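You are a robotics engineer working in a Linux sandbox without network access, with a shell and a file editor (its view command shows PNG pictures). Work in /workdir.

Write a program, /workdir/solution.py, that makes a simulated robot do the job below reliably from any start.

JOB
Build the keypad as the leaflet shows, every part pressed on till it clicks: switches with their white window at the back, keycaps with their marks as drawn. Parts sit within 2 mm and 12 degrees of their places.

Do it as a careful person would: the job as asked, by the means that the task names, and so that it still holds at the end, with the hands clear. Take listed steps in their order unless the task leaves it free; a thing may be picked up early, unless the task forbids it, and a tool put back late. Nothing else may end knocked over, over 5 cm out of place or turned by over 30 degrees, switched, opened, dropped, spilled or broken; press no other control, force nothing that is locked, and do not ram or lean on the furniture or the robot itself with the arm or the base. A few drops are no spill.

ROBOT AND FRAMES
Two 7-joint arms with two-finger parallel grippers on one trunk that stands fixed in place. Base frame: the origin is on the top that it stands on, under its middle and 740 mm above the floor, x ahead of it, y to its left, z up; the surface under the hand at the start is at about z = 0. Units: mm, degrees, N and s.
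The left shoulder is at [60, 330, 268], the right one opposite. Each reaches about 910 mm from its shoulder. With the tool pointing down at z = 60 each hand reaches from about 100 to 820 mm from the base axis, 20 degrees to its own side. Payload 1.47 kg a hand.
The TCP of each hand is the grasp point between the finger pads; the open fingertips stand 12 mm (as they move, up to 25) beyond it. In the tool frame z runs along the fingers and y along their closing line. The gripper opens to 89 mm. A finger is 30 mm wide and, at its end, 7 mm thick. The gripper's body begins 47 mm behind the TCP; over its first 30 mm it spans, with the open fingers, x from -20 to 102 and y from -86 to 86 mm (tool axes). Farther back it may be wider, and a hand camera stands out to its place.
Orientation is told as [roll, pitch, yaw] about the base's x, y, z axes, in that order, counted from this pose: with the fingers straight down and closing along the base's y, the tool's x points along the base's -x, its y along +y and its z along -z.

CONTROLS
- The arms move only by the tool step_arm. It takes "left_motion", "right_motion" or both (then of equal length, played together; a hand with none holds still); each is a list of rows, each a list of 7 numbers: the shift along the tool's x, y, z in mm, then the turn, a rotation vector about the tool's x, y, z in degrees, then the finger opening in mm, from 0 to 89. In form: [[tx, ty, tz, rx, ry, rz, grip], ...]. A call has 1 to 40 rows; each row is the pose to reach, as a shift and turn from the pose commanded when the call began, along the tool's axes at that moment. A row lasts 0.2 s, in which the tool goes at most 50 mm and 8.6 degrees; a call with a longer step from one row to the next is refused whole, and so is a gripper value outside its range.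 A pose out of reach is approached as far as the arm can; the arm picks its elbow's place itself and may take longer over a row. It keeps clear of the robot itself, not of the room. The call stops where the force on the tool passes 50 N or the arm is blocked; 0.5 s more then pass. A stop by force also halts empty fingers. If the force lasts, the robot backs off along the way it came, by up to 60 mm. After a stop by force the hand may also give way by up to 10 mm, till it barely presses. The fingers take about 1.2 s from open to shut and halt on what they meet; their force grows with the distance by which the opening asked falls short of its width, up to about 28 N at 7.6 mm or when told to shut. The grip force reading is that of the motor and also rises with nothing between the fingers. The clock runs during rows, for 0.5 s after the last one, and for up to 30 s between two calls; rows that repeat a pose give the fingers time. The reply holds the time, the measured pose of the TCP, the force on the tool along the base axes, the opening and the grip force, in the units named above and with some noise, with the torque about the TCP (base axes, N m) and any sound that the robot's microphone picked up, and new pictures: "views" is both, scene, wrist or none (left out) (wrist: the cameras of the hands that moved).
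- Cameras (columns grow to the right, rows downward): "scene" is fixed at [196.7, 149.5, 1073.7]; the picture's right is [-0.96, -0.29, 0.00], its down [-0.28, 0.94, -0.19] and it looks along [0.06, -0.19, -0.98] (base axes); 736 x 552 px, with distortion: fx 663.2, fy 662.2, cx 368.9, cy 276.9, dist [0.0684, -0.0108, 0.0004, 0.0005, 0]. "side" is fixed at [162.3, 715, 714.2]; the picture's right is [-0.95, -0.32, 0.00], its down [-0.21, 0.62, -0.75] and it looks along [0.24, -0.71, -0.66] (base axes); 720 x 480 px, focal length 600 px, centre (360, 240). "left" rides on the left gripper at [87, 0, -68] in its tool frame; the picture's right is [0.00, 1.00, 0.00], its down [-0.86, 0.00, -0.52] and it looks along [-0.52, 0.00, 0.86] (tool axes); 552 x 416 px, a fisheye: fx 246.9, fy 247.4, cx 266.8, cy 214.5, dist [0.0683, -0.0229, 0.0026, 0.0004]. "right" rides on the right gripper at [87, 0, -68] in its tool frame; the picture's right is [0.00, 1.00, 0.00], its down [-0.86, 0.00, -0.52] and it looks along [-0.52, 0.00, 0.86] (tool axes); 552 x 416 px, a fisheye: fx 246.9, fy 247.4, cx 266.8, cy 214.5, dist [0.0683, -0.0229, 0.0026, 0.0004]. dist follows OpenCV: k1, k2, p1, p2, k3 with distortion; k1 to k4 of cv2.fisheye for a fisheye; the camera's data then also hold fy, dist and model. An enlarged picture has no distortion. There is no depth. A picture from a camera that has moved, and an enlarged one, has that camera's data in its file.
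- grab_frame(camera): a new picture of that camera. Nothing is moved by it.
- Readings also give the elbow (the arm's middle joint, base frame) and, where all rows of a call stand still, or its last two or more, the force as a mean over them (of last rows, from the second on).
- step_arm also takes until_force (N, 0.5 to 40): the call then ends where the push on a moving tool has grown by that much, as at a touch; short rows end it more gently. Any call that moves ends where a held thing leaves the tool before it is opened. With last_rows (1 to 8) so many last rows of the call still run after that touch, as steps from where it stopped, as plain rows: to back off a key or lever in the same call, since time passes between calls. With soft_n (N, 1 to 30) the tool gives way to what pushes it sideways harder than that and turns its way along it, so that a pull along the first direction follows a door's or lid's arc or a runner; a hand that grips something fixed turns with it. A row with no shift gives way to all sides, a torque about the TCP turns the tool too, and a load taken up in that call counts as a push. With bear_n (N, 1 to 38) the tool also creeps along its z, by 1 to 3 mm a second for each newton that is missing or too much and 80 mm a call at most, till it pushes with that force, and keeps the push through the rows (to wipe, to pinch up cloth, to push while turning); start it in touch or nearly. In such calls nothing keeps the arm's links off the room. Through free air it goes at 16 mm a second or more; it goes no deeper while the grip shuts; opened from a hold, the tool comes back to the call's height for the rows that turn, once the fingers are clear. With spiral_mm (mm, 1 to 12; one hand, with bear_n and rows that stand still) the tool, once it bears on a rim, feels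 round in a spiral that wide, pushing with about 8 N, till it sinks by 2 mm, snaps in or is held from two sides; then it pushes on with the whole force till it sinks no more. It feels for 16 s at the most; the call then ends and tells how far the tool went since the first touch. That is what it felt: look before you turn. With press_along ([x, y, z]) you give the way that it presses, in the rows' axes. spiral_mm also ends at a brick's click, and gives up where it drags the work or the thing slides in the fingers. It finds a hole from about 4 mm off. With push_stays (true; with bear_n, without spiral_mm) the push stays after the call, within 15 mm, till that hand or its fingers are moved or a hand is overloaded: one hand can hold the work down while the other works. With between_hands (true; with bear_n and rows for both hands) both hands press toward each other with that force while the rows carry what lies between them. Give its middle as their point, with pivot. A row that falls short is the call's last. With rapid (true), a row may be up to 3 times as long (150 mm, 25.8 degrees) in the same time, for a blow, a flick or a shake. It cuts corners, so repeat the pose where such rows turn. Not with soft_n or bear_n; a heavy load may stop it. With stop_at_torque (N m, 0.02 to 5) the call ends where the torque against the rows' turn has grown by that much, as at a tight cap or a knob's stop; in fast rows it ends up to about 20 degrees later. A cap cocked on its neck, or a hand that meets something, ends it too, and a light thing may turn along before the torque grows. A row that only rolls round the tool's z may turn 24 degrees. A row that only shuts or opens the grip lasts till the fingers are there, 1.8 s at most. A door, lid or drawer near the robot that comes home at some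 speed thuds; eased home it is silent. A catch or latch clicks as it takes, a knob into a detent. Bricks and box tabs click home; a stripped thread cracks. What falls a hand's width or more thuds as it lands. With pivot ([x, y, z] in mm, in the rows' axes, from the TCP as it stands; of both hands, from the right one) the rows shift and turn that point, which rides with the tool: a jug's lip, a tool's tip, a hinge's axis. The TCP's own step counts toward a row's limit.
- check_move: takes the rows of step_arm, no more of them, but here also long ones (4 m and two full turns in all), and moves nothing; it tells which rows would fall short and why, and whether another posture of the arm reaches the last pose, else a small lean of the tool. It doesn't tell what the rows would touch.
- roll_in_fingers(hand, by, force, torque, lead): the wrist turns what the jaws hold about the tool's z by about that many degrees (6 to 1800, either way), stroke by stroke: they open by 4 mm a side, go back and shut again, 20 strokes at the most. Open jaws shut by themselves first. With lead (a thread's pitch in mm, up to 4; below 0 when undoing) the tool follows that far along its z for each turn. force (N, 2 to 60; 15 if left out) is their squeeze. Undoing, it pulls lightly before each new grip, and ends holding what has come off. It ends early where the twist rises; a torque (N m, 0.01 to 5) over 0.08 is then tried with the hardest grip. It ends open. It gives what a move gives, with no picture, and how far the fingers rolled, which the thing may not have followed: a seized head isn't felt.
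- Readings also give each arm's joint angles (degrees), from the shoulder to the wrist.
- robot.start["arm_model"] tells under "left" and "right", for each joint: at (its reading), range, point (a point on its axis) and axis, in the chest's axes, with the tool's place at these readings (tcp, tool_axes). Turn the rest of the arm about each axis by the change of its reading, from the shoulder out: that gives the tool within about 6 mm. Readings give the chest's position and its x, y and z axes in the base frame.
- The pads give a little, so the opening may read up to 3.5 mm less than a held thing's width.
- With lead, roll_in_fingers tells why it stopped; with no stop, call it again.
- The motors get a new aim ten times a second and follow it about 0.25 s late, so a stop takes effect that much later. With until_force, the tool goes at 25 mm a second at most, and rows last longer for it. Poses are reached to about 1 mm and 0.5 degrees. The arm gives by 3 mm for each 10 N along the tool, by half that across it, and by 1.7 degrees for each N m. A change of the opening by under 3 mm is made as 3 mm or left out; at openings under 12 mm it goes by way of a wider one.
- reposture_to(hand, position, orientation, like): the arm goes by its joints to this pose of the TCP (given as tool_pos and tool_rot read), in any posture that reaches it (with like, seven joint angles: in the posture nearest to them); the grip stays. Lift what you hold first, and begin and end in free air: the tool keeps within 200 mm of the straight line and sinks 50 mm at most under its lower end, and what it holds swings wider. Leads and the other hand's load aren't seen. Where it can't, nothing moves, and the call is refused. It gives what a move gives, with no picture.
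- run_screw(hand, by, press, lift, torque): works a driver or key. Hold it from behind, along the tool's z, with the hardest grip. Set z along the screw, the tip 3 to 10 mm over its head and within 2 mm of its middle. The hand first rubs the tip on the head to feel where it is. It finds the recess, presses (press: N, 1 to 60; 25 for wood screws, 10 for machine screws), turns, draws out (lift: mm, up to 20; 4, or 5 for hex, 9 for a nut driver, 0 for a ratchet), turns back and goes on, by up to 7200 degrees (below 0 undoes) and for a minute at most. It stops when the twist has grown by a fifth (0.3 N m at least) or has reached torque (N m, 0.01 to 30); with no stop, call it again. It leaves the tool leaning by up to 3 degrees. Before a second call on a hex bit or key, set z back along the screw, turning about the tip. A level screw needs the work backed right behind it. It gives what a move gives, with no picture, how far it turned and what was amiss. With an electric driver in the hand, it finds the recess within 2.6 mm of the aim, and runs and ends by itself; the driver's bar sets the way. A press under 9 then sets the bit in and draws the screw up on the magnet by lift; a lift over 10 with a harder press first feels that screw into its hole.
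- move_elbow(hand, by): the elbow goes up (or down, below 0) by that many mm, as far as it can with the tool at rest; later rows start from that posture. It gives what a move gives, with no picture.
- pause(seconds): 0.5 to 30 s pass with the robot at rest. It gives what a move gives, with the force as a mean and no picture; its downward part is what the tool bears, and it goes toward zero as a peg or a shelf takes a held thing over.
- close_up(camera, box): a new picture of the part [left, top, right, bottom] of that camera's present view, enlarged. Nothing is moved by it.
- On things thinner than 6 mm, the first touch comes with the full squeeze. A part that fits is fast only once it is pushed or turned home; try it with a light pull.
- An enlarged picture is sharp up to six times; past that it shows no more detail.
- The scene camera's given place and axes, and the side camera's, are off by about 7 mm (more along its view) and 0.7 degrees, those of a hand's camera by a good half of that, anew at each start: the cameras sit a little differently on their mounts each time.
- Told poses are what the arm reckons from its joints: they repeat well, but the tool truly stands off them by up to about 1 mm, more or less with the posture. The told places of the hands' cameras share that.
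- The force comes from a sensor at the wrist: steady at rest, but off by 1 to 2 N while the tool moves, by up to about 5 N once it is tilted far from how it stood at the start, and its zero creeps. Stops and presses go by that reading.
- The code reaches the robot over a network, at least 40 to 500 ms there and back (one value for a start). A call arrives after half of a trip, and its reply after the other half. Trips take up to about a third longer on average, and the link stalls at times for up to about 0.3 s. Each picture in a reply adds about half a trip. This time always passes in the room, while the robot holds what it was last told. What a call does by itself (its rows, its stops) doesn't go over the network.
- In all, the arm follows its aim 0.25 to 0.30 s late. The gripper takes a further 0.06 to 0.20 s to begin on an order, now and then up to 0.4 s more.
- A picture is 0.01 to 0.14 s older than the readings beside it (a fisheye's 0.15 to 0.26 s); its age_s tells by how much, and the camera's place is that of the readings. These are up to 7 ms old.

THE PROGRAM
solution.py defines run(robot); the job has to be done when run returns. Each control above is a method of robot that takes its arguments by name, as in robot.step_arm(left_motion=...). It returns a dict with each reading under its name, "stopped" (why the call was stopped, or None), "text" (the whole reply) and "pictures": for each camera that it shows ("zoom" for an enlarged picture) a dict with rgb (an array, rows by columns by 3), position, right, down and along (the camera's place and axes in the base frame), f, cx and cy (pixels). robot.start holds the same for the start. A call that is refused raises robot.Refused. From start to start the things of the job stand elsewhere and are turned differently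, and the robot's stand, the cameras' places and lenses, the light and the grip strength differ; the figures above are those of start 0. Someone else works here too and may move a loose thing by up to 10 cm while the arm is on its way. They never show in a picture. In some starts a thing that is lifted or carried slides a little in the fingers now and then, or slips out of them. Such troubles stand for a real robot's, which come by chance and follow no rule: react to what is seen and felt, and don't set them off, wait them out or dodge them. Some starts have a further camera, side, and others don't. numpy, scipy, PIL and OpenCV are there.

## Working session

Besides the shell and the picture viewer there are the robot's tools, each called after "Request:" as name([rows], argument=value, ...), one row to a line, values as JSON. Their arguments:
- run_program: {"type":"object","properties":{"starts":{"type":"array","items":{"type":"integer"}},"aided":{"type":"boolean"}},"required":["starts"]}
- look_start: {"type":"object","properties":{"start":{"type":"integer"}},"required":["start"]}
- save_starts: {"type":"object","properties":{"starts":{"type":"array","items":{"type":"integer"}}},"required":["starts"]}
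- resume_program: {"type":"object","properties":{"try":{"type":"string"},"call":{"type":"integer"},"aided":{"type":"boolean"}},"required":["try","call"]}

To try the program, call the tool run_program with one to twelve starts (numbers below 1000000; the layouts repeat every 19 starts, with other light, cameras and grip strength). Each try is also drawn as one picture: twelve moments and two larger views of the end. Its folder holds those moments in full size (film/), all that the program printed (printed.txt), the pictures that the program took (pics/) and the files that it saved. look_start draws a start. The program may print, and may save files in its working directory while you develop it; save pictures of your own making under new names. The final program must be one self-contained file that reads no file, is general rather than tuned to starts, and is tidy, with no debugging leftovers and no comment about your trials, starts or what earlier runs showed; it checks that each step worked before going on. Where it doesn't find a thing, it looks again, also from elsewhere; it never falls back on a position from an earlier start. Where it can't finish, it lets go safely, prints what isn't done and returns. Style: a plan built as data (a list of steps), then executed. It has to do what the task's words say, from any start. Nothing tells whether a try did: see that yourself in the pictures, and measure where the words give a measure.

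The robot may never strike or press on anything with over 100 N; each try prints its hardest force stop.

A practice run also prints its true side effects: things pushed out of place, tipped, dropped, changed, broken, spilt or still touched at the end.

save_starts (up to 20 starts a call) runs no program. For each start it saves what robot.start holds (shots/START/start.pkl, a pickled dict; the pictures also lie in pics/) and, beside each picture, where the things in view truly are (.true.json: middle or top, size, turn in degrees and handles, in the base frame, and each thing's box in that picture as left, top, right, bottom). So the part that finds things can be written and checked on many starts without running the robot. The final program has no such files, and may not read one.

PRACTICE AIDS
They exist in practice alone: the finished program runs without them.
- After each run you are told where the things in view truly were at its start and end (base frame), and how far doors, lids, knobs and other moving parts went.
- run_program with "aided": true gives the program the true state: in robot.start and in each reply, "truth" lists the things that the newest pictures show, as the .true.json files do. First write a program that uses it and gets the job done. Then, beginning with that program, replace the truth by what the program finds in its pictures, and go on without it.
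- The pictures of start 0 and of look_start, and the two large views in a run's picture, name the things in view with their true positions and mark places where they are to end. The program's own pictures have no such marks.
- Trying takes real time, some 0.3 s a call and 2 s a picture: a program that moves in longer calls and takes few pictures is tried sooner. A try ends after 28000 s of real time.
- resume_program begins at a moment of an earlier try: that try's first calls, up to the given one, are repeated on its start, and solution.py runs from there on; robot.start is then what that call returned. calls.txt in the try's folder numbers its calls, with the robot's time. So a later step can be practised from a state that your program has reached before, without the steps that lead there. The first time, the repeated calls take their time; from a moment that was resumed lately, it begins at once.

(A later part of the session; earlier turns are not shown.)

View /workdir/dev/v.png

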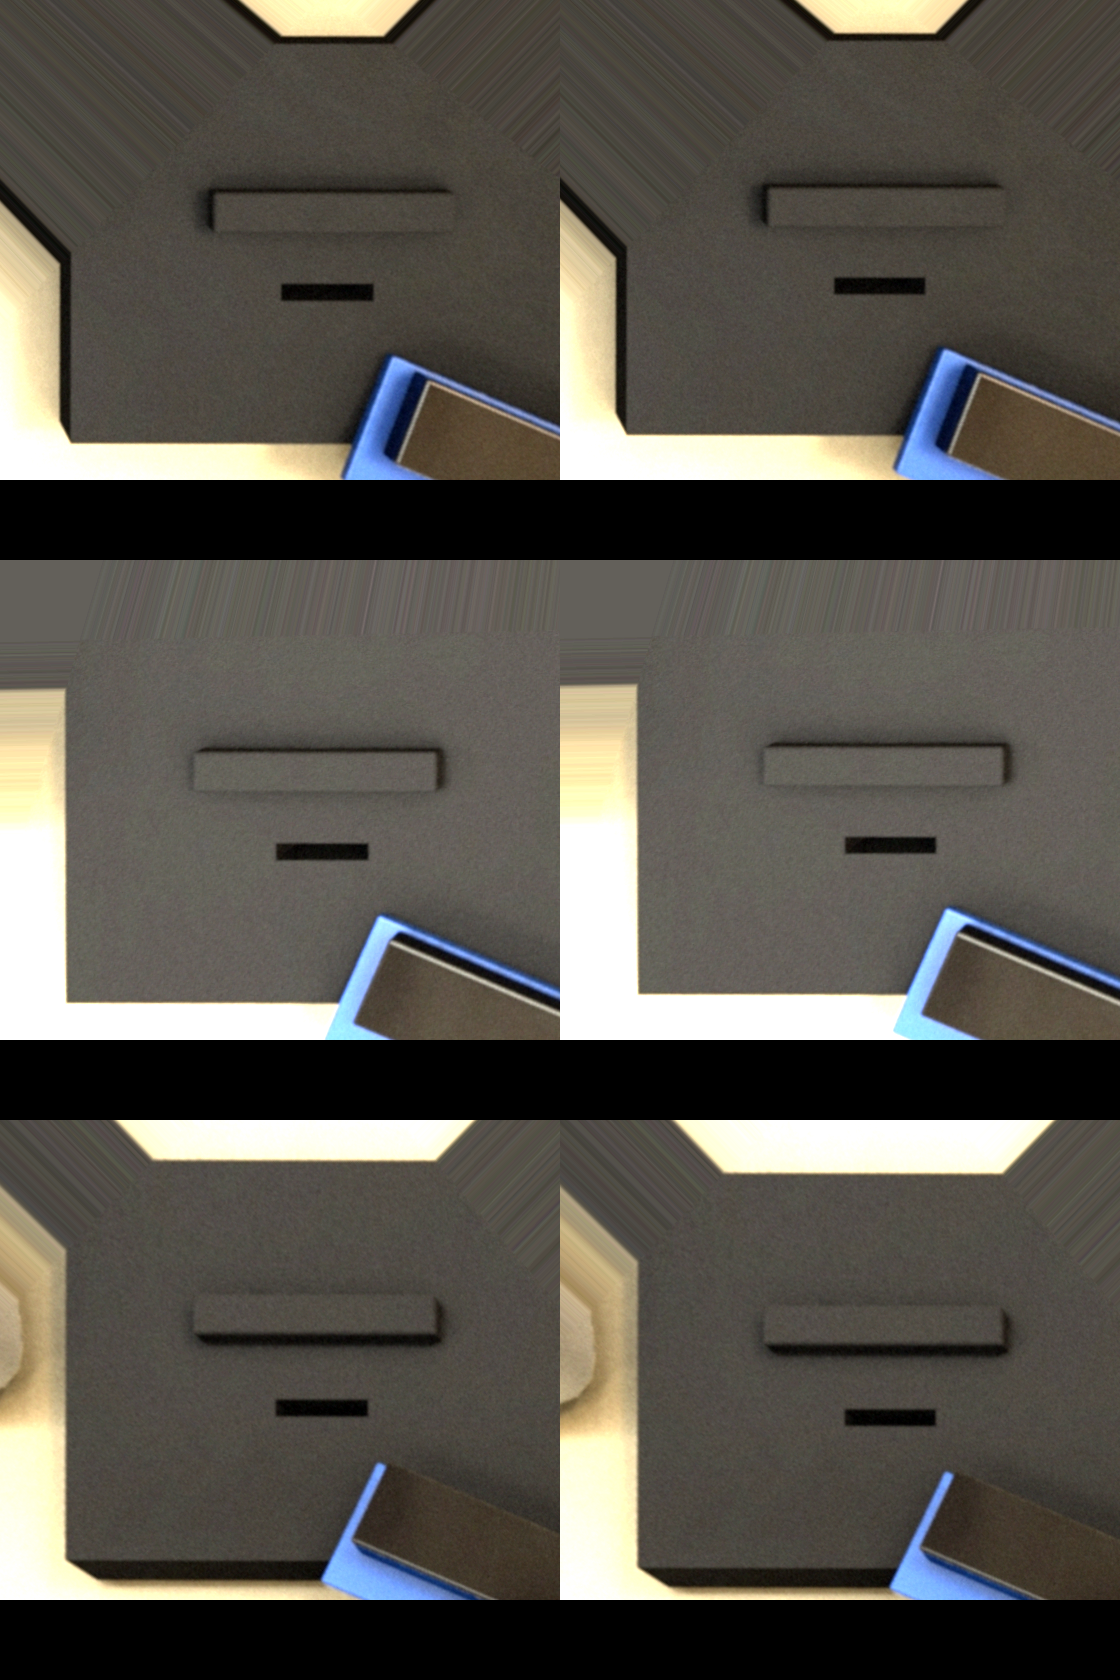

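```bash
cd /workdir
sed -n 1,200p dev/x2.py | grep -v '^import' | cut -c1-220 | sed -n 12,60p; head -c 5000 runs/012_start36/printed.txt
```

```text
        v = h.look(P, rad); pickle.dump((v.rgb, v.f, v.middle, v.camera, h.tool, h.gap), open(f'v{N[0]:03d}.pkl', 'wb')); N[0] += 1; return v
    def look(P, R, rad, d=190, shifts=((0, 0), (0, 70), (0, -70))):
        V = []
        for k, (a, b) in enumerate(shifts):
            T = pose(R, np.array(P) - R @ (np.array([87, 0, -68]) + d * np.array([-.518, 0, .855]) + [a, b, 0]))
            if k == 0: h.travel(T)
            h.move(T, rest=2); V.append(zoom(P, rad))
        return V
    case = flat_pose(358, -40, 30, -90); RS = (3, 2.5, 2, 1.5, 1.2, .9, .6, .4, .3, .2, .2)
    V = look(case[:3, 3], turn(Z, 90) @ DOWN, 90); case = fit_pose(V, CASE, case, RS); print('case', case[:3, 3], yaw_of(case), tilt_of(case), edge_support(V, CASE, case))
    def do(kind, T, seat, grasp, width, rim, scan=True):
        nonlocal case
        sh = SHAPES[kind]; print('=====', kind)
        h.opening = width + 10; V = look(T[:3, 3], (T @ grasp)[:3, :3], 28)
        T = fit_pose(V, sh, T, RS); print('part', T[:3, 3], yaw_of(T), tilt_of(T), edge_support(V, sh, T))
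        if edge_support(V, sh, T) < .6: return
        G = T @ grasp; h.move(shifted(G, Z * 30)); h.move(G, step=6); h.settle(G)
        h.set_fingers(0); print('gap', h.gap, h.force); held = inv(h.tool) @ T; held[1, 3] = 0
        h.rise(); h.move(h.aim); v = zoom((h.tool @ held)[:3, 3], 24)
        T2 = fit_pose([v], sh, h.tool @ held, prior=h.tool @ held, spread=(.5, .5, .5, 3, 3, 3)); print('in hand', twist_between(h.tool @ held, T2), edge_support([v], sh, T2), h.gap); held = inv(h.tool) @ T2
        G = case @ seat @ inv(held); h.travel(G); h.move(shifted(G, Z * (rim + 8)), rest=2)
        v = zoom((case @ seat)[:3, 3], 60); c2 = fit_pose([v], CASE, case, prior=case, spread=(2, 2, .3, .05, .05, 2)); print('case moved', twist_between(case, c2), edge_support([v], CASE, c2)); case = c2
        S = case @ seat; at = lambda x, y, z: S @ pose(p=(x, y, z)) @ inv(held); where = lambda: apply(inv(S), (h.tool @ held)[:3, 3])
        h.move(at(0, 0, rim + 1.5), rest=2); F0 = h.force; F = lambda: (h.force - F0) @ S[:3, :3]; good = []
        if scan:
          for ax in (0, 1):
            out = []
            for o in (-1.4, -1, -.7, -.35, 0, .35, .7, 1, 1.4):
                xy = np.eye(2)[ax] * o
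                h.follow([at(*xy, rim + 1.5)] * 3 + [at(*xy, rim + z) for z in (1, .3, -.4, -1.1, -1.8, -2.5, -2.5)]); w = where(); out.append(np.r_[o, w, F()])
                if w[2] < rim - 1.7: good.append(xy)
                h.move(at(*xy, rim + 1.5), rest=0)
            print(np.array(out).T.round(1))
        xy = np.mean(good, 0) if good else np.zeros(2); z = rim + 1; h.move(at(*xy, z)); out = []
        for k in range(40):
            z -= 1; xy = xy + .12 * F()[:2]; h.heard = []; ok = h.move(at(*xy, z), rest=2); out.append(np.r_[z, where(), F()])
            if h.heard: print(k, h.heard)
            if F()[2] > 30 or not ok or where()[2] < -2.5: break
        print(np.array(out).T.round(1))
        h.move(at(*where()), rest=1); print('eased', F()); h.set_fingers(width + 6); h.move(shifted(h.aim, Z * 20), step=8)
        h.opening = 50; V = look(S[:3, 3], G[:3, :3], 28, 150); c2 = fit_pose(V, CASE, case); T = fit_pose(V, sh, S, RS); print('seated', twist_between(c2 @ seat, T), edge_support(V, sh, T), 'case', twist_between(case, c
    down = lambda x, z, w, yaw=0: pose(turn(Z, yaw) @ DOWN, (x, 0, z + fingertip(w)))
    do('switch', flat_pose(352, 165, 18, 0), flat_pose(*KEY_PLACES[0], 0), down(5, 2, 14.6, 180), 15, 5)
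    do('switch', flat_pose(282, 214, 18, 0), flat_pose(*KEY_PLACES[1], 0), down(5, 2, 14.6, 180), 15, 5, False)
    do('controller', flat_pose(387.5, 267.5, 16, 46), flat_pose(40, 30, 11), down(0, -1.5, 18, 180), 18, 5.6)
    do('white cap', flat_pose(260, -134, 8, 95), flat_pose(*KEY_PLACES[1], 6.8), down(6, 2, 18, 180), 18, 3.5)
    do('knob', flat_pose(474, -157, 8, -90), flat_pose(24, -34, 3), down(0, 4, 20, 180), 20, 10)
    h.rise()
case [359.42 -42.05  29.67] -89.74426024272316 0.2830087290435205 0.7467265211242873
===== switch
part [354.04 163.34  18.2 ] 0.11918416231053369 0.3697403961080003 0.7375870610770616
gap 14.1 [0.12 1.37 0.33]
in hand [-0.01 -0.59 -0.13 -0.31 -0.18  0.2 ] 0.5584960512563975 14.1
case moved [-0.12 -0.3   0.05  0.02  0.02 -0.05] 0.8011417433507143
[[-1.4 -1.  -0.7 -0.4  0.   0.4  0.7  1.   1.4]
 [-1.5 -0.2 -0.3  0.1  0.2  0.4  0.9  1.5  1.6]
 [ 0.3  0.3  0.3  0.4  0.5  0.7  0.8  0.4  0.7]
 [ 5.6  5.6  5.4  5.7  5.6  5.5  5.5  5.6  5.4]
 [-2.2 -0.2 -1.9 -2.1 -2.2 -1.6 -2.  -2.  -1.6]
 [-1.9 -2.3 -2.  -2.3 -2.2 -0.3 -2.3 -2.1 -0.8]
 [ 7.1  6.9  7.6  7.2  7.   6.4  7.   6.6  5.9]]
[[-1.4 -1.  -0.7 -0.4  0.   0.4  0.7  1.   1.4]
 [ 0.5  0.4  0.7  0.9  0.7  0.9  0.4  0.5  0.9]
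 [-1.7 -1.5 -0.2 -1.6  0.2  1.   1.2  1.2  1.5]
 [ 2.3  2.6  5.7  4.   5.5  5.6  5.4  5.6  5.5]
 [ 0.1  1.8 -1.3 -0.6 -2.  -0.2 -1.5 -1.9 -0.4]
 [-1.  -1.7 -0.5 -4.1 -2.1 -1.3 -0.5 -2.1 -2.5]
 [ 0.   1.2  6.4  5.5  7.   5.8  6.1  6.9  6.5]]
10 ['heard: snap']
[[  5.    4.    3.    2.    1.    0.   -1.   -2.   -3.   -4.   -5.   -6.   -7.   -8.   -9.  -10.  -11.  -12.  -13.  -14.  -15.  -16.  -17.  -18.  -19. ]
 [  0.3   0.4   0.5   0.4   0.5   0.5   0.8   0.8   0.9   0.9   0.7   0.7   0.7   0.7   0.7   0.7   0.7   0.8   1.    1.1   1.    1.2   1.2   1.3   1.4]
 [ -1.   -1.3  -1.5  -1.5  -1.6  -1.6  -1.6  -1.3  -1.3  -1.3  -1.6  -1.7  -1.7  -1.7  -1.6  -1.6  -1.5  -1.5  -1.5  -1.5  -1.5  -1.4  -1.5  -1.6  -1.6]
 [  5.2   4.3   3.1   2.1   1.7   1.6   1.6   1.7   1.6   1.6   0.8   0.8   0.8   0.8   0.8   0.7   0.5   0.3  -0.   -0.2  -0.4  -0.5  -0.8  -0.9  -1. ]
 [ -0.1   0.1   0.3  -0.   -0.3  -1.2  -1.2  -0.5  -1.   -1.1  -2.1  -2.   -2.7  -2.8  -2.9  -3.2  -2.1  -2.5  -3.3  -2.3  -3.   -2.3  -3.   -1.6  -2.3]
 [  0.1  -0.7  -1.   -0.5  -0.9  -1.6  -0.7  -1.5  -2.2  -2.3  -3.   -1.9  -2.7  -2.8  -1.9  -3.4  -2.2  -2.5  -3.2  -3.1  -3.7  -2.1  -2.7  -2.1  -2.7]
 [  0.1   0.5   0.5   0.2   1.6   4.8   6.2   7.7   9.8  10.   12.4  13.4  15.6  16.   17.4  20.8  20.3  22.   24.2  25.2  27.3  26.6  28.7  29.6  31.7]]
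eased [0.78 0.27 0.24]
seated [ 0.02  0.06  0.13  0.18 -0.13 -0.04] 0.7880077144041221 case [ 0.05  0.77 -0.37 -0.64  0.26  0.17]
===== switch
part [283.8  212.73  17.84] 0.40423529527745333 0.41393467551087826 0.7503114975872208
gap 14.1 [0.6  2.75 0.48]
in hand [-0.11 -0.45 -0.   -0.07  0.53  1.24] 0.5093071186552749 14.1
case moved [-0.19  0.24  0.35  0.05 -0.01 -0.08] 0.6716994437415603
[[  5.    4.    3.    2.    1.    0.   -1.   -2.   -3.   -4.   -5.   -6.   -7.   -8.   -9.  -10.  -11.  -12.  -13.  -14. ]
 [  0.    0.1   0.1   0.2   0.2   0.2   0.2   0.3   0.4   0.4   0.8   0.8   0.9   0.9   1.    1.1   1.1   1.2   1.3   1.2]
 [ -0.1  -0.1  -0.1  -0.   -0.    0.1   0.    0.1   0.2   0.2   0.    0.1   0.1  -0.   -0.   -0.   -0.   -0.1   0.1   0.1]
 [  5.    5.    5.    5.    5.    5.    5.    5.    4.9   4.9   4.6   4.6   4.6   4.4   4.4   4.3   4.2   4.1   4.    3.9]
 [ -0.1  -0.7  -1.4  -1.4  -0.7  -1.2  -1.2  -1.8  -2.6  -2.4  -3.2  -1.5  -2.3  -2.6  -2.5  -2.   -2.8  -3.   -3.8  -2.4]
 [ -0.6  -1.3  -2.2  -1.3  -2.1  -2.7  -1.9  -2.4  -3.3  -2.3  -3.   -2.1  -2.8  -2.2  -2.   -3.   -3.7  -3.   -3.8  -3.1]
 [  0.2   2.1   4.5   5.8   7.5   9.5  10.8  12.9  15.   16.1  18.2  19.   21.1  22.3  22.3  24.2  26.3  27.7  29.7  30.6]]
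eased [-0.32 -0.33 -0.02]
seated [-0.38 -0.03  1.63  0.26  4.76  1.57] 0.5298365144753683 case [ 0.44 -0.39 -0.34  1.53  0.59 -0.27]
===== controller
part [388.46 266.18  15.89] 45.2704086951862 4.061787100383425 0.7373061673549444
gap 13.6 [-0.54  0.79  3.18]
in hand [ 0.05 -0.07 -0.02 -2.36  0.05 -1.57] 0.6840123746357474 13.6
case moved [-0.29  0.47  0.33 -0.02 -0.01 -0.26] 0.6205017735649417
[[-1.4 -1.  -0.7 -0.4  0.   0.4  0.7  1.   1.4]
 [-1.2 -0.7 -0.4 -0.7 -0.1 -0.2  0.8  0.8  0.9]
 [ 0.3  0.3 -0.2  0.  -0.2  0.  -0.2  0.3 -0.2]
 [ 2.8  3.4  2.3  3.3  3.2  3.5  3.   3.4  3.4]
 [-0.3 -0.2 -0.4 -0.2 -0.2 -0.1 -0.1 -0.1 -0.1]
 [ 0.5 -0.  -0.3  0.1 -0.2 -0.  -0.1 -0.1 -0.2]
 [ 0.4 -0.   0.2 -0.2 -0.  -0.  -0.1  0.1 -0. ]]
[[-1.4 -1.  -0.7 -0.4  0.   0.4  0.7  1.   1.4]
 [-1.  -0.6 -0.5 -0.7 -0.5 -0.3 -0.3 -0.3 -0.4]
 [-1.  -0.5 -0.7 -0.1  0.1  0.8  1.   1.4  1.4]
 [ 2.6  3.4  3.6  3.6  3.4  2.7  3.7  2.9  3.7]
 [-0.1 -0.1 -0.  -0.2  0.2  0.2 -0.   0.2  0.1]
 [ 0.1 -0.3 -0.2 -0.  -0.1  0.2 -0.  -0.1  0.2]
 [ 0.1 -0.2  0.3  0.4  0.2  0.3  0.4  0.2  0.2]]
[[ 5.6  4.6  3.6  2.6  1.6  0.6 -0.4 -1.4 -2.4 -3.4 -4.4 -5.4 -6.4 -7.4]
 [-0.8 -0.8 -0.7 -0.9 -0.8 -0.7 -0.5 -0.3 -0.3 -0.6 -0.5 -0.5 -0.2 -0.3]
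 [ 0.4  0.6  0.3  0.3  0.3  0.3  0.4  0.5  0.4  0.4  0.4  0.4  0.6  0.5]
 [ 6.3  5.5  4.2  3.3  2.2  1.3  0.1 -0.1 -0.4 -0.5 -0.7 -0.7 -1.1 -2.5]
 [ 0.1  0.1  0.  -0.  -0.2  0.1  0.2  0.2 -0.9 -1.8 -1.7 -1.5 -2.4 -1.6]
 [-0.3 -0.1 -0.2 -0.3 -0.2  0.1 -0.1  0.1 -0.6 -1.2 -0.5 -0.4 -0.9 -1.6]
 [ 0.   0.2  0.4  0.1 -0.  -0.1  0.3  2.   4.5  6.3  7.5  7.5  9.1  9.9]]
eased [ 0.29 -2.42  1.14]
seated [ 0.68 -0.29 
```

```bash
cd /workdir; ls -la . src dev; wc -l src/*; cat dev/build.py
```

```text
.:
total 84
drwxr-xr-x  8 agent agent  4096 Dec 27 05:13 .
drwxr-xr-x 22 root  root   4096 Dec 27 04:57 ..
drwxr-xr-x  2 agent agent  4096 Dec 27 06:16 dev
drwxr-xr-x  2 agent agent  4096 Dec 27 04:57 pics
drwxr-xr-x 29 agent agent  4096 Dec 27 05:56 runs
drwxr-xr-x 21 agent agent  4096 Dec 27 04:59 shots
-rw-r--r--  1 agent agent 41525 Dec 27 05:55 solution.py
drwxr-xr-x  2 agent agent  4096 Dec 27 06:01 src
drwxr-xr-x  3 agent agent  4096 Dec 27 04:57 start0

dev:
total 24260
drwxr-xr-x 2 agent agent    4096 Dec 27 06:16 .
drwxr-xr-x 8 agent agent    4096 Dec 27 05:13 ..
-rw-r--r-- 1 agent agent    2845 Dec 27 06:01 ba0.py
-rw-r--r-- 1 agent agent    5234 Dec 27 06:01 base.py
-rw-r--r-- 1 agent agent     524 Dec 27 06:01 build.py
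-rw-r--r-- 1 agent agent    1119 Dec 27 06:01 cam.py
-rw-r--r-- 1 agent agent    1115 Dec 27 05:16 corr.pkl
-rw-r--r-- 1 agent agent     256 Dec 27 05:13 corrL36.npy
-rw-r--r-- 1 agent agent    1486 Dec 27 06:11 data.py
-rw-r--r-- 1 agent agent     278 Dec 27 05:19 dispT.pkl
-rw-r--r-- 1 agent agent    1924 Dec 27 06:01 fit_case.py
-rw-r--r-- 1 agent agent    1386 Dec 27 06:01 fit_case_model.py
-rw-r--r-- 1 agent agent    3536 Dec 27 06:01 fit_parts.py
-rw-r--r-- 1 agent agent     882 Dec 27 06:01 fp2.py
-rw-r--r-- 1 agent agent    2128 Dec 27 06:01 fp3.py
-rw-r--r-- 1 agent agent    1088 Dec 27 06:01 fp4.py
-rw-r--r-- 1 agent agent    1992 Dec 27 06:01 fp5.py
-rw-r--r-- 1 agent agent    1194 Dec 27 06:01 grip.py
-rw-r--r-- 1 agent agent     184 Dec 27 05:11 he_left36.npy
-rw-r--r-- 1 agent agent 5361592 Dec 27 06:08 lab.pkl
-rw-r--r-- 1 agent agent     656 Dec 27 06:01 lk.py
-rw-r--r-- 1 agent agent    1108 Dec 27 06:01 lk2.py
-rw-r--r-- 1 agent agent    1131 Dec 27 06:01 lk3.py
-rw-r--r-- 1 agent agent 3379385 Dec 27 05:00 m0.png
-rw-r--r-- 1 agent agent 3289921 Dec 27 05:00 m1.png
-rw-r--r-- 1 agent agent 3695023 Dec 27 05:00 m2.png
-rw-r--r-- 1 agent agent 3626359 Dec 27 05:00 m3.png
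-rw-r--r-- 1 agent agent 2704907 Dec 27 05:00 m4.png
-rw-r--r-- 1 agent agent    3471 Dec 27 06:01 mdl.py
-rw-r--r-- 1 agent agent     920 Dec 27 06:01 mont.py
-rw-r--r-- 1 agent agent    7410 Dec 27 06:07 mounts.pkl
-rw-r--r-- 1 agent agent   35464 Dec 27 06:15 rec.pkl
-rw-r--r-- 1 agent agent     762 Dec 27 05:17 swT.pkl
-rw-r--r-- 1 agent agent    1564 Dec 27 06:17 t1.py
-rw-r--r-- 1 agent agent     947 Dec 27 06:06 t_cal.py
-rw-r--r-- 1 agent agent     814 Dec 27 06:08 t_col.py
-rw-r--r-- 1 agent agent     866 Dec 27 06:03 t_fing.py
-rw-r--r-- 1 agent agent    1739 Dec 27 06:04 t_fing2.py
-rw-r--r-- 1 agent agent     745 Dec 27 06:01 t_ik.py
-rw-r--r-- 1 agent agent    1802 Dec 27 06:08 t_lab.py
-rw-r--r-- 1 agent agent    1819 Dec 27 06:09 t_learn.py
-rw-r--r-- 1 agent agent     990 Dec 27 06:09 t_plot.py
-rw-r--r-- 1 agent agent     748 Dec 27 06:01 t_reach.py
-rw-r--r-- 1 agent agent     642 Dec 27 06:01 t_reach2.py
-rw-r--r-- 1 agent agent    1836 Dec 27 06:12 t_rec.py
-rw-r--r-- 1 agent agent     879 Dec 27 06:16 t_sur.py
-rw-r--r-- 1 agent agent 1319258 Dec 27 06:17 v.png
-rw-r--r-- 1 agent agent 1217975 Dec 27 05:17 v1.png
-rw-r--r-- 1 agent agent    6166 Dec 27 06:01 x1.py
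-rw-r--r-- 1 agent agent    4718 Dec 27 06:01 x2.py
-rw-r--r-- 1 agent agent    3593 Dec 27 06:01 x3.py

src:
total 76
drwxr-xr-x 2 agent agent  4096 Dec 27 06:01 .
drwxr-xr-x 8 agent agent  4096 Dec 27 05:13 ..
-rw-r--r-- 1 agent agent  2277 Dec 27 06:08 s1_geometry.py
-rw-r--r-- 1 agent agent  7133 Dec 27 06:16 s2_shape.py
-rw-r--r-- 1 agent agent  5611 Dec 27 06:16 s3_models.py
-rw-r--r-- 1 agent agent  8695 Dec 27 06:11 s4_view.py
-rw-r--r-- 1 agent agent 14616 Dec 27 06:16 s5_find.py
-rw-r--r-- 1 agent agent 18826 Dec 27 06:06 s6_arm.py
   86 src/s1_geometry.py
  148 src/s2_shape.py
  110 src/s3_models.py
  176 src/s4_view.py
  282 src/s5_find.py
  353 src/s6_arm.py
 1155 total
import re, sys, glob
def build(extra=None, upto='s9', out='/workdir/solution.py'):
    parts=[]
    for f in sorted(glob.glob('/workdir/src/s*.py')):
        if f.split('/')[-1][:2] > upto: continue
        t=re.sub(r'^from s\d\w* import \*\n+', '', open(f).read(), flags=re.M); parts.append(t.rstrip('\n')+'\n')
    for e in extra or []: parts.append(re.sub(r'^from s\d\w* import \*\n+', '', open(e).read(), flags=re.M))
    open(out,'w').write('\n\n'.join(parts))
if __name__=='__main__': build(sys.argv[2:], sys.argv[1])
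```

```bash
cd /workdir; cat src/s1_geometry.py src/s2_shape.py src/s3_models.py
```

```text
import functools
import itertools
import math

import cv2
import numpy as np
from scipy import ndimage, optimize
from scipy.spatial.transform import Rotation

# ----------------------------------------------------------------------------------------------
# Poses: 4 x 4 matrices, in mm
# ----------------------------------------------------------------------------------------------

X, Y, Z = np.eye(3)
DOWN = np.diag([-1.0, 1.0, -1.0])  # the tool's axes at roll, pitch and yaw 0


def unit(v):
    return v / (np.linalg.norm(v, axis=-1, keepdims=True) + 1e-12)


def turn(axis, degrees=1.0):
    """Rotation matrix of the rotation vector axis * degrees."""
    return cv2.Rodrigues(np.radians(degrees) * np.asarray(axis, float))[0]


def turns(axis, degrees):
    """Rotation matrices for many angles about one axis."""
    return Rotation.from_rotvec(np.outer(degrees, axis), degrees=True).as_matrix()


def frames(first, second):
    """Right-handed axes with x along the first direction and y toward the second."""
    third = unit(np.cross(first, second))
    return np.stack([unit(first), np.cross(third, unit(first)), third], -1)


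def turn_of(R):
    """Rotation vector of a matrix, in degrees."""
    return Rotation.from_matrix(R).as_rotvec(degrees=True)


def pose(R=np.eye(3), p=(0, 0, 0)):
    T = np.eye(4)
    T[:3, :3], T[:3, 3] = R, p
    return T


def flat_pose(x, y, z, yaw=0.0):
    return pose(turn(Z, yaw), (x, y, z))


def inv(T):
    return pose(T[:3, :3].T, -T[:3, :3].T @ T[:3, 3])


def apply(T, points):
    return np.asarray(points, float) @ T[:3, :3].T + T[:3, 3]


def shifted(T, by):
    return pose(T[:3, :3], T[:3, 3] + by)


def twisted(T, twist):
    """T shifted by twist[:3] and turned by twist[3:] degrees, along its own axes."""
    return T @ pose(turn(twist[3:]), twist[:3])


def twist_between(A, B):
    D = inv(A) @ B
    return np.r_[D[:3, 3], turn_of(D[:3, :3])]


def apart(A, B):
    """Distance and angle between two poses."""
    cos = (np.trace(A[:3, :3].T @ B[:3, :3]) - 1) / 2
    return np.linalg.norm(A[:3, 3] - B[:3, 3]), math.degrees(math.acos(np.clip(cos, -1, 1)))


def yaw_of(T):
    return math.degrees(math.atan2(T[1, 0], T[0, 0]))


def tilt_of(T):
    return math.degrees(math.acos(np.clip(T[2, 2], -1, 1)))
from s1_geometry import *

# ----------------------------------------------------------------------------------------------
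# Shapes: convex solids and flat prints on them
# ----------------------------------------------------------------------------------------------


def rect(w, d, z, r=0.0, at=(0, 0), steps=4):
    """Outline of a rectangle at height z, its corners rounded by r."""
    points = []
    for k, (sx, sy) in enumerate([(1, 1), (-1, 1), (-1, -1), (1, -1)]):
        for a in np.radians(90 * k + np.linspace(0, 90, steps if r else 1)):
            points.append([at[0] + sx * (w / 2 - r) + r * math.cos(a),
                           at[1] + sy * (d / 2 - r) + r * math.sin(a), z])
    return np.array(points)


def circle(r, z, at=(0, 0), n=16, phase=0.0):
    a = np.radians(phase + np.arange(n) * 360 / n)
    return np.c_[at[0] + r * np.cos(a), at[1] + r * np.sin(a), np.full(n, z)]


def outline(z, *points):
    return np.c_[np.array(points, float), np.full(len(points), z)]


def face_normal(polygon):
    centred = polygon - polygon.mean(0)
    return unit(np.cross(centred, np.roll(centred, -1, 0)).sum(0))


class Solid:
    """A convex body through a stack of outlines, from the bottom up."""

    def __init__(self, colour, *rings):
        self.colour, self.rings = colour, np.array(rings)
        n = self.rings.shape[1]
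        self.faces = [np.array([low[i], low[(i + 1) % n], high[(i + 1) % n], high[i]])
                      for low, high in zip(rings, rings[1:]) for i in range(n)]
        self.faces += [rings[0][::-1], rings[-1]]
        self.normals = np.array([face_normal(f) for f in self.faces])
        self.offsets = np.array([f[0] @ m for f, m in zip(self.faces, self.normals)])
        self.corners = self.rings.reshape(-1, 3)

    def edges(self):
        """Each edge's ends and the normals of the two faces that meet there."""
        k, n = self.rings.shape[:2]
        side = self.normals[:-2].reshape(k - 1, n, 3)
        for j, i in itertools.product(range(k), range(n)):
            below = side[j - 1, i] if j else self.normals[-2]
            above = side[j, i] if j < k - 1 else self.normals[-1]
            yield self.rings[j, i], self.rings[j, (i + 1) % n], below, above
            if j < k - 1:
                yield self.rings[j, i], self.rings[j + 1, i], side[j, i - 1], side[j, i]

    def hides(self, points, rays, skin=0.06):
        """Which of the rays from these points pass through the body."""
        room = self.offsets - skin - points @ self.normals.T
        rate = rays @ self.normals.T
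        rate[np.abs(rate) < 1e-9] = 1e-9
        t = room / rate
        enter = np.where(rate < 0, t, 0.0).max(1)
        return np.where(rate > 0, t, np.inf).min(1) > np.maximum(enter, 0.0)


def block(colour, w, d, z0, z1, r=0.0, at=(0, 0)):
    return Solid(colour, rect(w, d, z0, r, at), rect(w, d, z1, r, at))


class Print:
    """A flat patch on a face; sign is +1 where it is lighter than the face and -1 where darker."""

    def __init__(self, colour, polygon, sign=0):
        self.colour, self.polygon, self.sign = colour, polygon, sign
        self.normal = face_normal(polygon)

    def edges(self):
        for a, b in zip(self.polygon, np.roll(self.polygon, -1, 0)):
            yield a, b, self.normal, self.normal


class Shape:
    """A thing's looks, sampled along its edges. Details are small solids that hide nothing."""

    def __init__(self, solids, prints=(), details=(), spacing=0.8):
        self.solids, self.prints, self.details = list(solids), list(prints), list(details)
        self.corners = np.vstack([s.corners for s in self.solids + self.details])
        self.centre = (self.corners.min(0) + self.corners.max(0)) / 2
        self.radius = np.linalg.norm(self.corners - self.centre, axis=1).max()
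        rows = []
        for item in self.solids + self.details + self.prints:
            printed = isinstance(item, Print)
            weight = min(1.0, 3 / len(self.details)) if item in self.details else 1.0
            for a, b, n1, n2 in item.edges():
                length = np.linalg.norm(b - a)
                count = max(1, round(length / spacing))
                crease = printed or n1 @ n2 < 0.8
                for t in (np.arange(count) + 0.5) / count:
                    rows.append(np.r_[a + t * (b - a), (b - a) / length, n1, n2, weight * length / count,
                                      crease, item.sign if printed else 0])
        rows = np.array(rows)
        self.points, self.along, self.normal1, self.normal2 = np.hsplit(rows[:, :12], 4)
        self.length, self.crease, self.sign = rows[:, 12], rows[:, 13] > 0, rows[:, 14]

    def spots(self):
        """Points strewn evenly over the surface, one to a square mm, with their normals and colours."""
        corners, normals, colours = [], [], []
        for solid in self.solids + self.details:
            for face, normal in zip(solid.faces, solid.normals):
                corners += [face[[0, k, k + 1]] for k in range(1, len(face) - 1)]
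                normals += [normal] * (len(face) - 2)
                colours += [solid.colour] * (len(face) - 2)
        a, b, c = np.moveaxis(corners, 1, 0)
        areas = np.cumsum(np.linalg.norm(np.cross(b - a, c - a), axis=1) / 2)
        count = np.arange(int(areas[-1]))
        which = np.searchsorted(areas, count)
        u, v = np.sqrt(count * 0.7548777 % 1)[:, None], (count * 0.5698403 % 1)[:, None]
        points = (1 - u) * a[which] + u * ((1 - v) * b[which] + v * c[which])
        normals, colours = np.array(normals)[which], np.array(colours, "U8")[which]
        for item in self.prints:
            inside = [cv2.pointPolygonTest(np.float32(item.polygon[:, :2]), p, False) > 0 for p in points[:, :2].tolist()]
            colours[inside & (np.abs(points[:, 2] - item.polygon[0, 2]) < 0.5) & (normals @ item.normal > 0.9)] = item.colour
        return points, normals, colours

    def spots_seen_from(self, eye, every=1):
        """Indices of the spots that show from there, and how squarely each faces it."""
        points, normals, _ = self.spots
        facing = (unit(eye - points) * normals).sum(1)
        index = np.flatnonzero(facing > 0.1)[::every]
        index = index[~self.hides(points[index], eye)]
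        return index, facing[index]

    def hides(self, points, eye):
        """Which points are hidden from the eye, all in the shape's own frame."""
        hidden = np.zeros(len(points), bool)
        rays = unit(eye - points)
        for solid in self.solids:
            hidden |= solid.hides(points, rays)
        return hidden

    def edges_seen_from(self, eye):
        """Indices of the edge samples that show from there: outlines and sharp creases."""
        rays = unit(eye - self.points)
        front1, front2 = (rays * self.normal1).sum(1), (rays * self.normal2).sum(1)
        showing = ((front1 > 0) != (front2 > 0)) | (self.crease & (np.minimum(front1, front2) > 0.15))
        index = np.flatnonzero(showing & (np.abs((rays * self.along).sum(1)) < 0.95))
        return index[~self.hides(self.points[index], eye)]
from s2_shape import *

# ----------------------------------------------------------------------------------------------
# The kit. Each part's frame is level with the case's once it is fitted: x right, y back, z up.
# ----------------------------------------------------------------------------------------------

MAT_TOP = 8.0
PLATE_TOP = MAT_TOP + 22.0
KEY_PLACES = [(-32 + 19.05 * column, y) for y in (2.0, -40.9) for column in (-1, 0, 1)]
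SHAFT_PLACES = [(24.0, -34.0), (54.0, -34.0)]


def case_shape():
    solids = [block("steel", 149.3, 127.2, -20.1, 0, 5.9)]
    prints = [Print("black", rect(14.5, 14.5, 0, at=at), -1) for at in KEY_PLACES]
    prints += [Print("black", circle(2.4, 0.35, (68 * a, 57 * b), 12), -1) for a in (-1, 1) for b in (-1, 1)]
    for length, at in (33.0, (40, 22.38)), (33.0, (40, 37.62)), (12.7, (-32, 49)):
        solids.append(block("black", length, 4.75, 0, 8.65, at=at))
    for at in (-49, 39), (-15, 39):
        solids.append(Solid("white", circle(2, 0, at, 10), circle(2, 11.2, at, 10)))
    for at in SHAFT_PLACES:
        solids.append(Solid("steel", circle(3.03, 0, at), circle(3.03, 12.1, at), circle(2.17, 13.1, at)))
        solids.append(Solid("steel", circle(6, 0, at, 6, 30), circle(6, 2.3, at, 6, 30)))
    return Shape(solids, prints, spacing=1.5)


def switch_shape():
    solids = [Solid("pale", rect(11.6, 11.6, -5, 0.85), rect(13.6, 13.6, -3.5, 0.85), rect(13.6, 13.6, 0, 0.85)),
              block("black", 15.6, 15.6, 0, 1, 0.9),
              Solid("black", rect(14.64, 14.64, 1, 0.95), rect(13.8, 13.8, 6, 0.95), rect(12.8, 12.8, 6.6, 0.65)),
              Solid("pale", circle(1.22, -8, n=12), circle(1.94, -7, n=12), circle(1.94, -5, n=12)),
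              block("red", 4.05, 1.28, 6.6, 10.3), block("red", 1.28, 4.05, 6.6, 10.3)]
    prints = [Print("red", rect(6.9, 5.1, 6.8)), Print("white", rect(8.1, 2.5, 6.7, at=(0, 4.8)), 1)]
    pins = [block("gold", 1.27, 0.48, -8, -5, at=at) for at in ((3.8, -2.5), (-2.5, -5))]
    return Shape(solids, prints, pins)


def controller_shape():
    chip = circle(5, 1.6, (-3, 0), 4)
    solids = [block("purple", 32.8, 17.8, 0, 1.6), block("steel", 6.8, 8.6, 1.6, 4.5, 1, (14, 0)),
              Solid("black", chip, chip + Z), block("steel", 3.1, 5, 1.6, 2.55, at=(-12, 0))]
    solids += [block("black", 30.4, 2.52, -2.3, 0, at=(0, y)) for y in (-7.62, 7.62)]
    pins = [block("gold", 0.7, 0.7, -8, -2.3, at=((k - 5.5) * 2.54, y)) for y in (-7.62, 7.62) for k in range(12)]
    return Shape(solids, details=pins)


def display_shape():
    solids = [block("blue", 39.9, 15.9, 0, 1.6), block("black", 33.85, 10.8, 1.6, 5, at=(0, -2.5)),
              block("black", 10.1, 2.5, -2.35, 0, at=(0, 5.05))]
    pins = [block("gold", 0.72, 0.72, -8, -2.35, at=((k - 1.5) * 2.54, 5.05)) for k in range(4)]
    return Shape(solids, details=pins)


def knob_shape():
    body = Solid("gold", *[circle(r, z, n=24) for r, z in ((10, 0), (10, 14.9), (9, 16))])
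    return Shape([body], [Print("gold", circle(3.15, 0)[::-1])])


def cap_shape(colour, ink, marks):
    body = Solid(colour, rect(18.1, 18.1, 0, 0.9), rect(15.9, 15.9, 9.6, 1.8), rect(14.8, 14.8, 10, 2))
    socket = Print(colour, rect(5.4, 5.4, 0)[::-1])
    return Shape([body], [socket] + [Print(ink, mark + Z * 0.25, 1 if ink == "white" else -1) for mark in marks])


def power_mark():
    arc = np.radians(np.linspace(127, 413, 15))
    ring = [(r * math.cos(a), r * math.sin(a) - 0.3) for r, way in ((4.55, arc), (3.2, arc[::-1])) for a in way]
    return [outline(10, *ring), rect(1.4, 5.1, 10, at=(0, 2.45))]


CASE = case_shape()
SHAPES = {
    "switch": switch_shape(),
    "controller": controller_shape(),
    "display": display_shape(),
    "knob": knob_shape(),
    "red cap": cap_shape("red", "white", power_mark()),
    "white cap": cap_shape("white", "black", [outline(10, (0, 3.65), (-4.3, -3.4), (4.3, -3.4))]),
    "blue cap": cap_shape("blue", "white", [rect(7.8, 1.7, 10, at=(0, y)) for y in (-2.83, 0, 2.83)]),
    "yellow cap": cap_shape("yellow", "black", [outline(
        10, (-4.85, 0), (-0.25, -4.1), (-0.25, -1.5), (4.55, -1.5), (4.55, 1.5), (-0.25, 1.5), (-0.25, 4.1))]),
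    "grey cap": cap_shape("grey", "white", [outline(10, (0, -3.65), (4.3, 3.4), (-4.3, 3.4))]),
    "green cap": cap_shape("green", "white", [outline(
        10, (-4.7, -0.8), (-1.5, -4), (-0.5, -4), (5, 2.9), (3.75, 3.9), (-1, -2.1), (-3.6, 0.35))]),
}


def fingertip(opening):
    """How far the fingertips stand beyond the TCP."""
    return float(np.interp(opening, [0, 12, 20, 30, 40, 60, 89], [24.5, 25.3, 25.4, 25.2, 24.2, 21.4, 12.4]))


def finger_solids(opening):
    """Pad, plate and back of each finger, in the tool frame."""
    tip, solids = fingertip(opening), []
    for side, (width, r, inner, outer, short) in itertools.product((-1, 1), (
            (29.0, 2.8, 0, 1.97, 1.38), (31.7, 4.3, 1.97, 6.85, 0), (16.8, 0, 6.85, 13.5, 12.3))):
        ring = rect(width, 60, 0, r, (0, tip - short - 30))[:, [0, 2, 1]]
        faces = sorted(side * (opening / 2 + np.array([inner, outer])), reverse=True)
        solids.append(Solid("black", *[ring + Y * y for y in faces]))
    return solids


def hand_shape(opening):
    """What of its own hand a camera sees. Only the fingers' ends count as edges."""
    knuckles = [block("black", 34, 45, -50, fingertip(opening) - 40, at=(0, s * (opening / 2 + 22))) for s in (-1, 1)]
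    shape = Shape(finger_solids(opening), spacing=1.2)
    shape.length[shape.points[:, 2] < fingertip(opening) - 30] = 0
    shape.solids += knuckles + [block("white", 50, 108, -100, -46)]
    return shape
```

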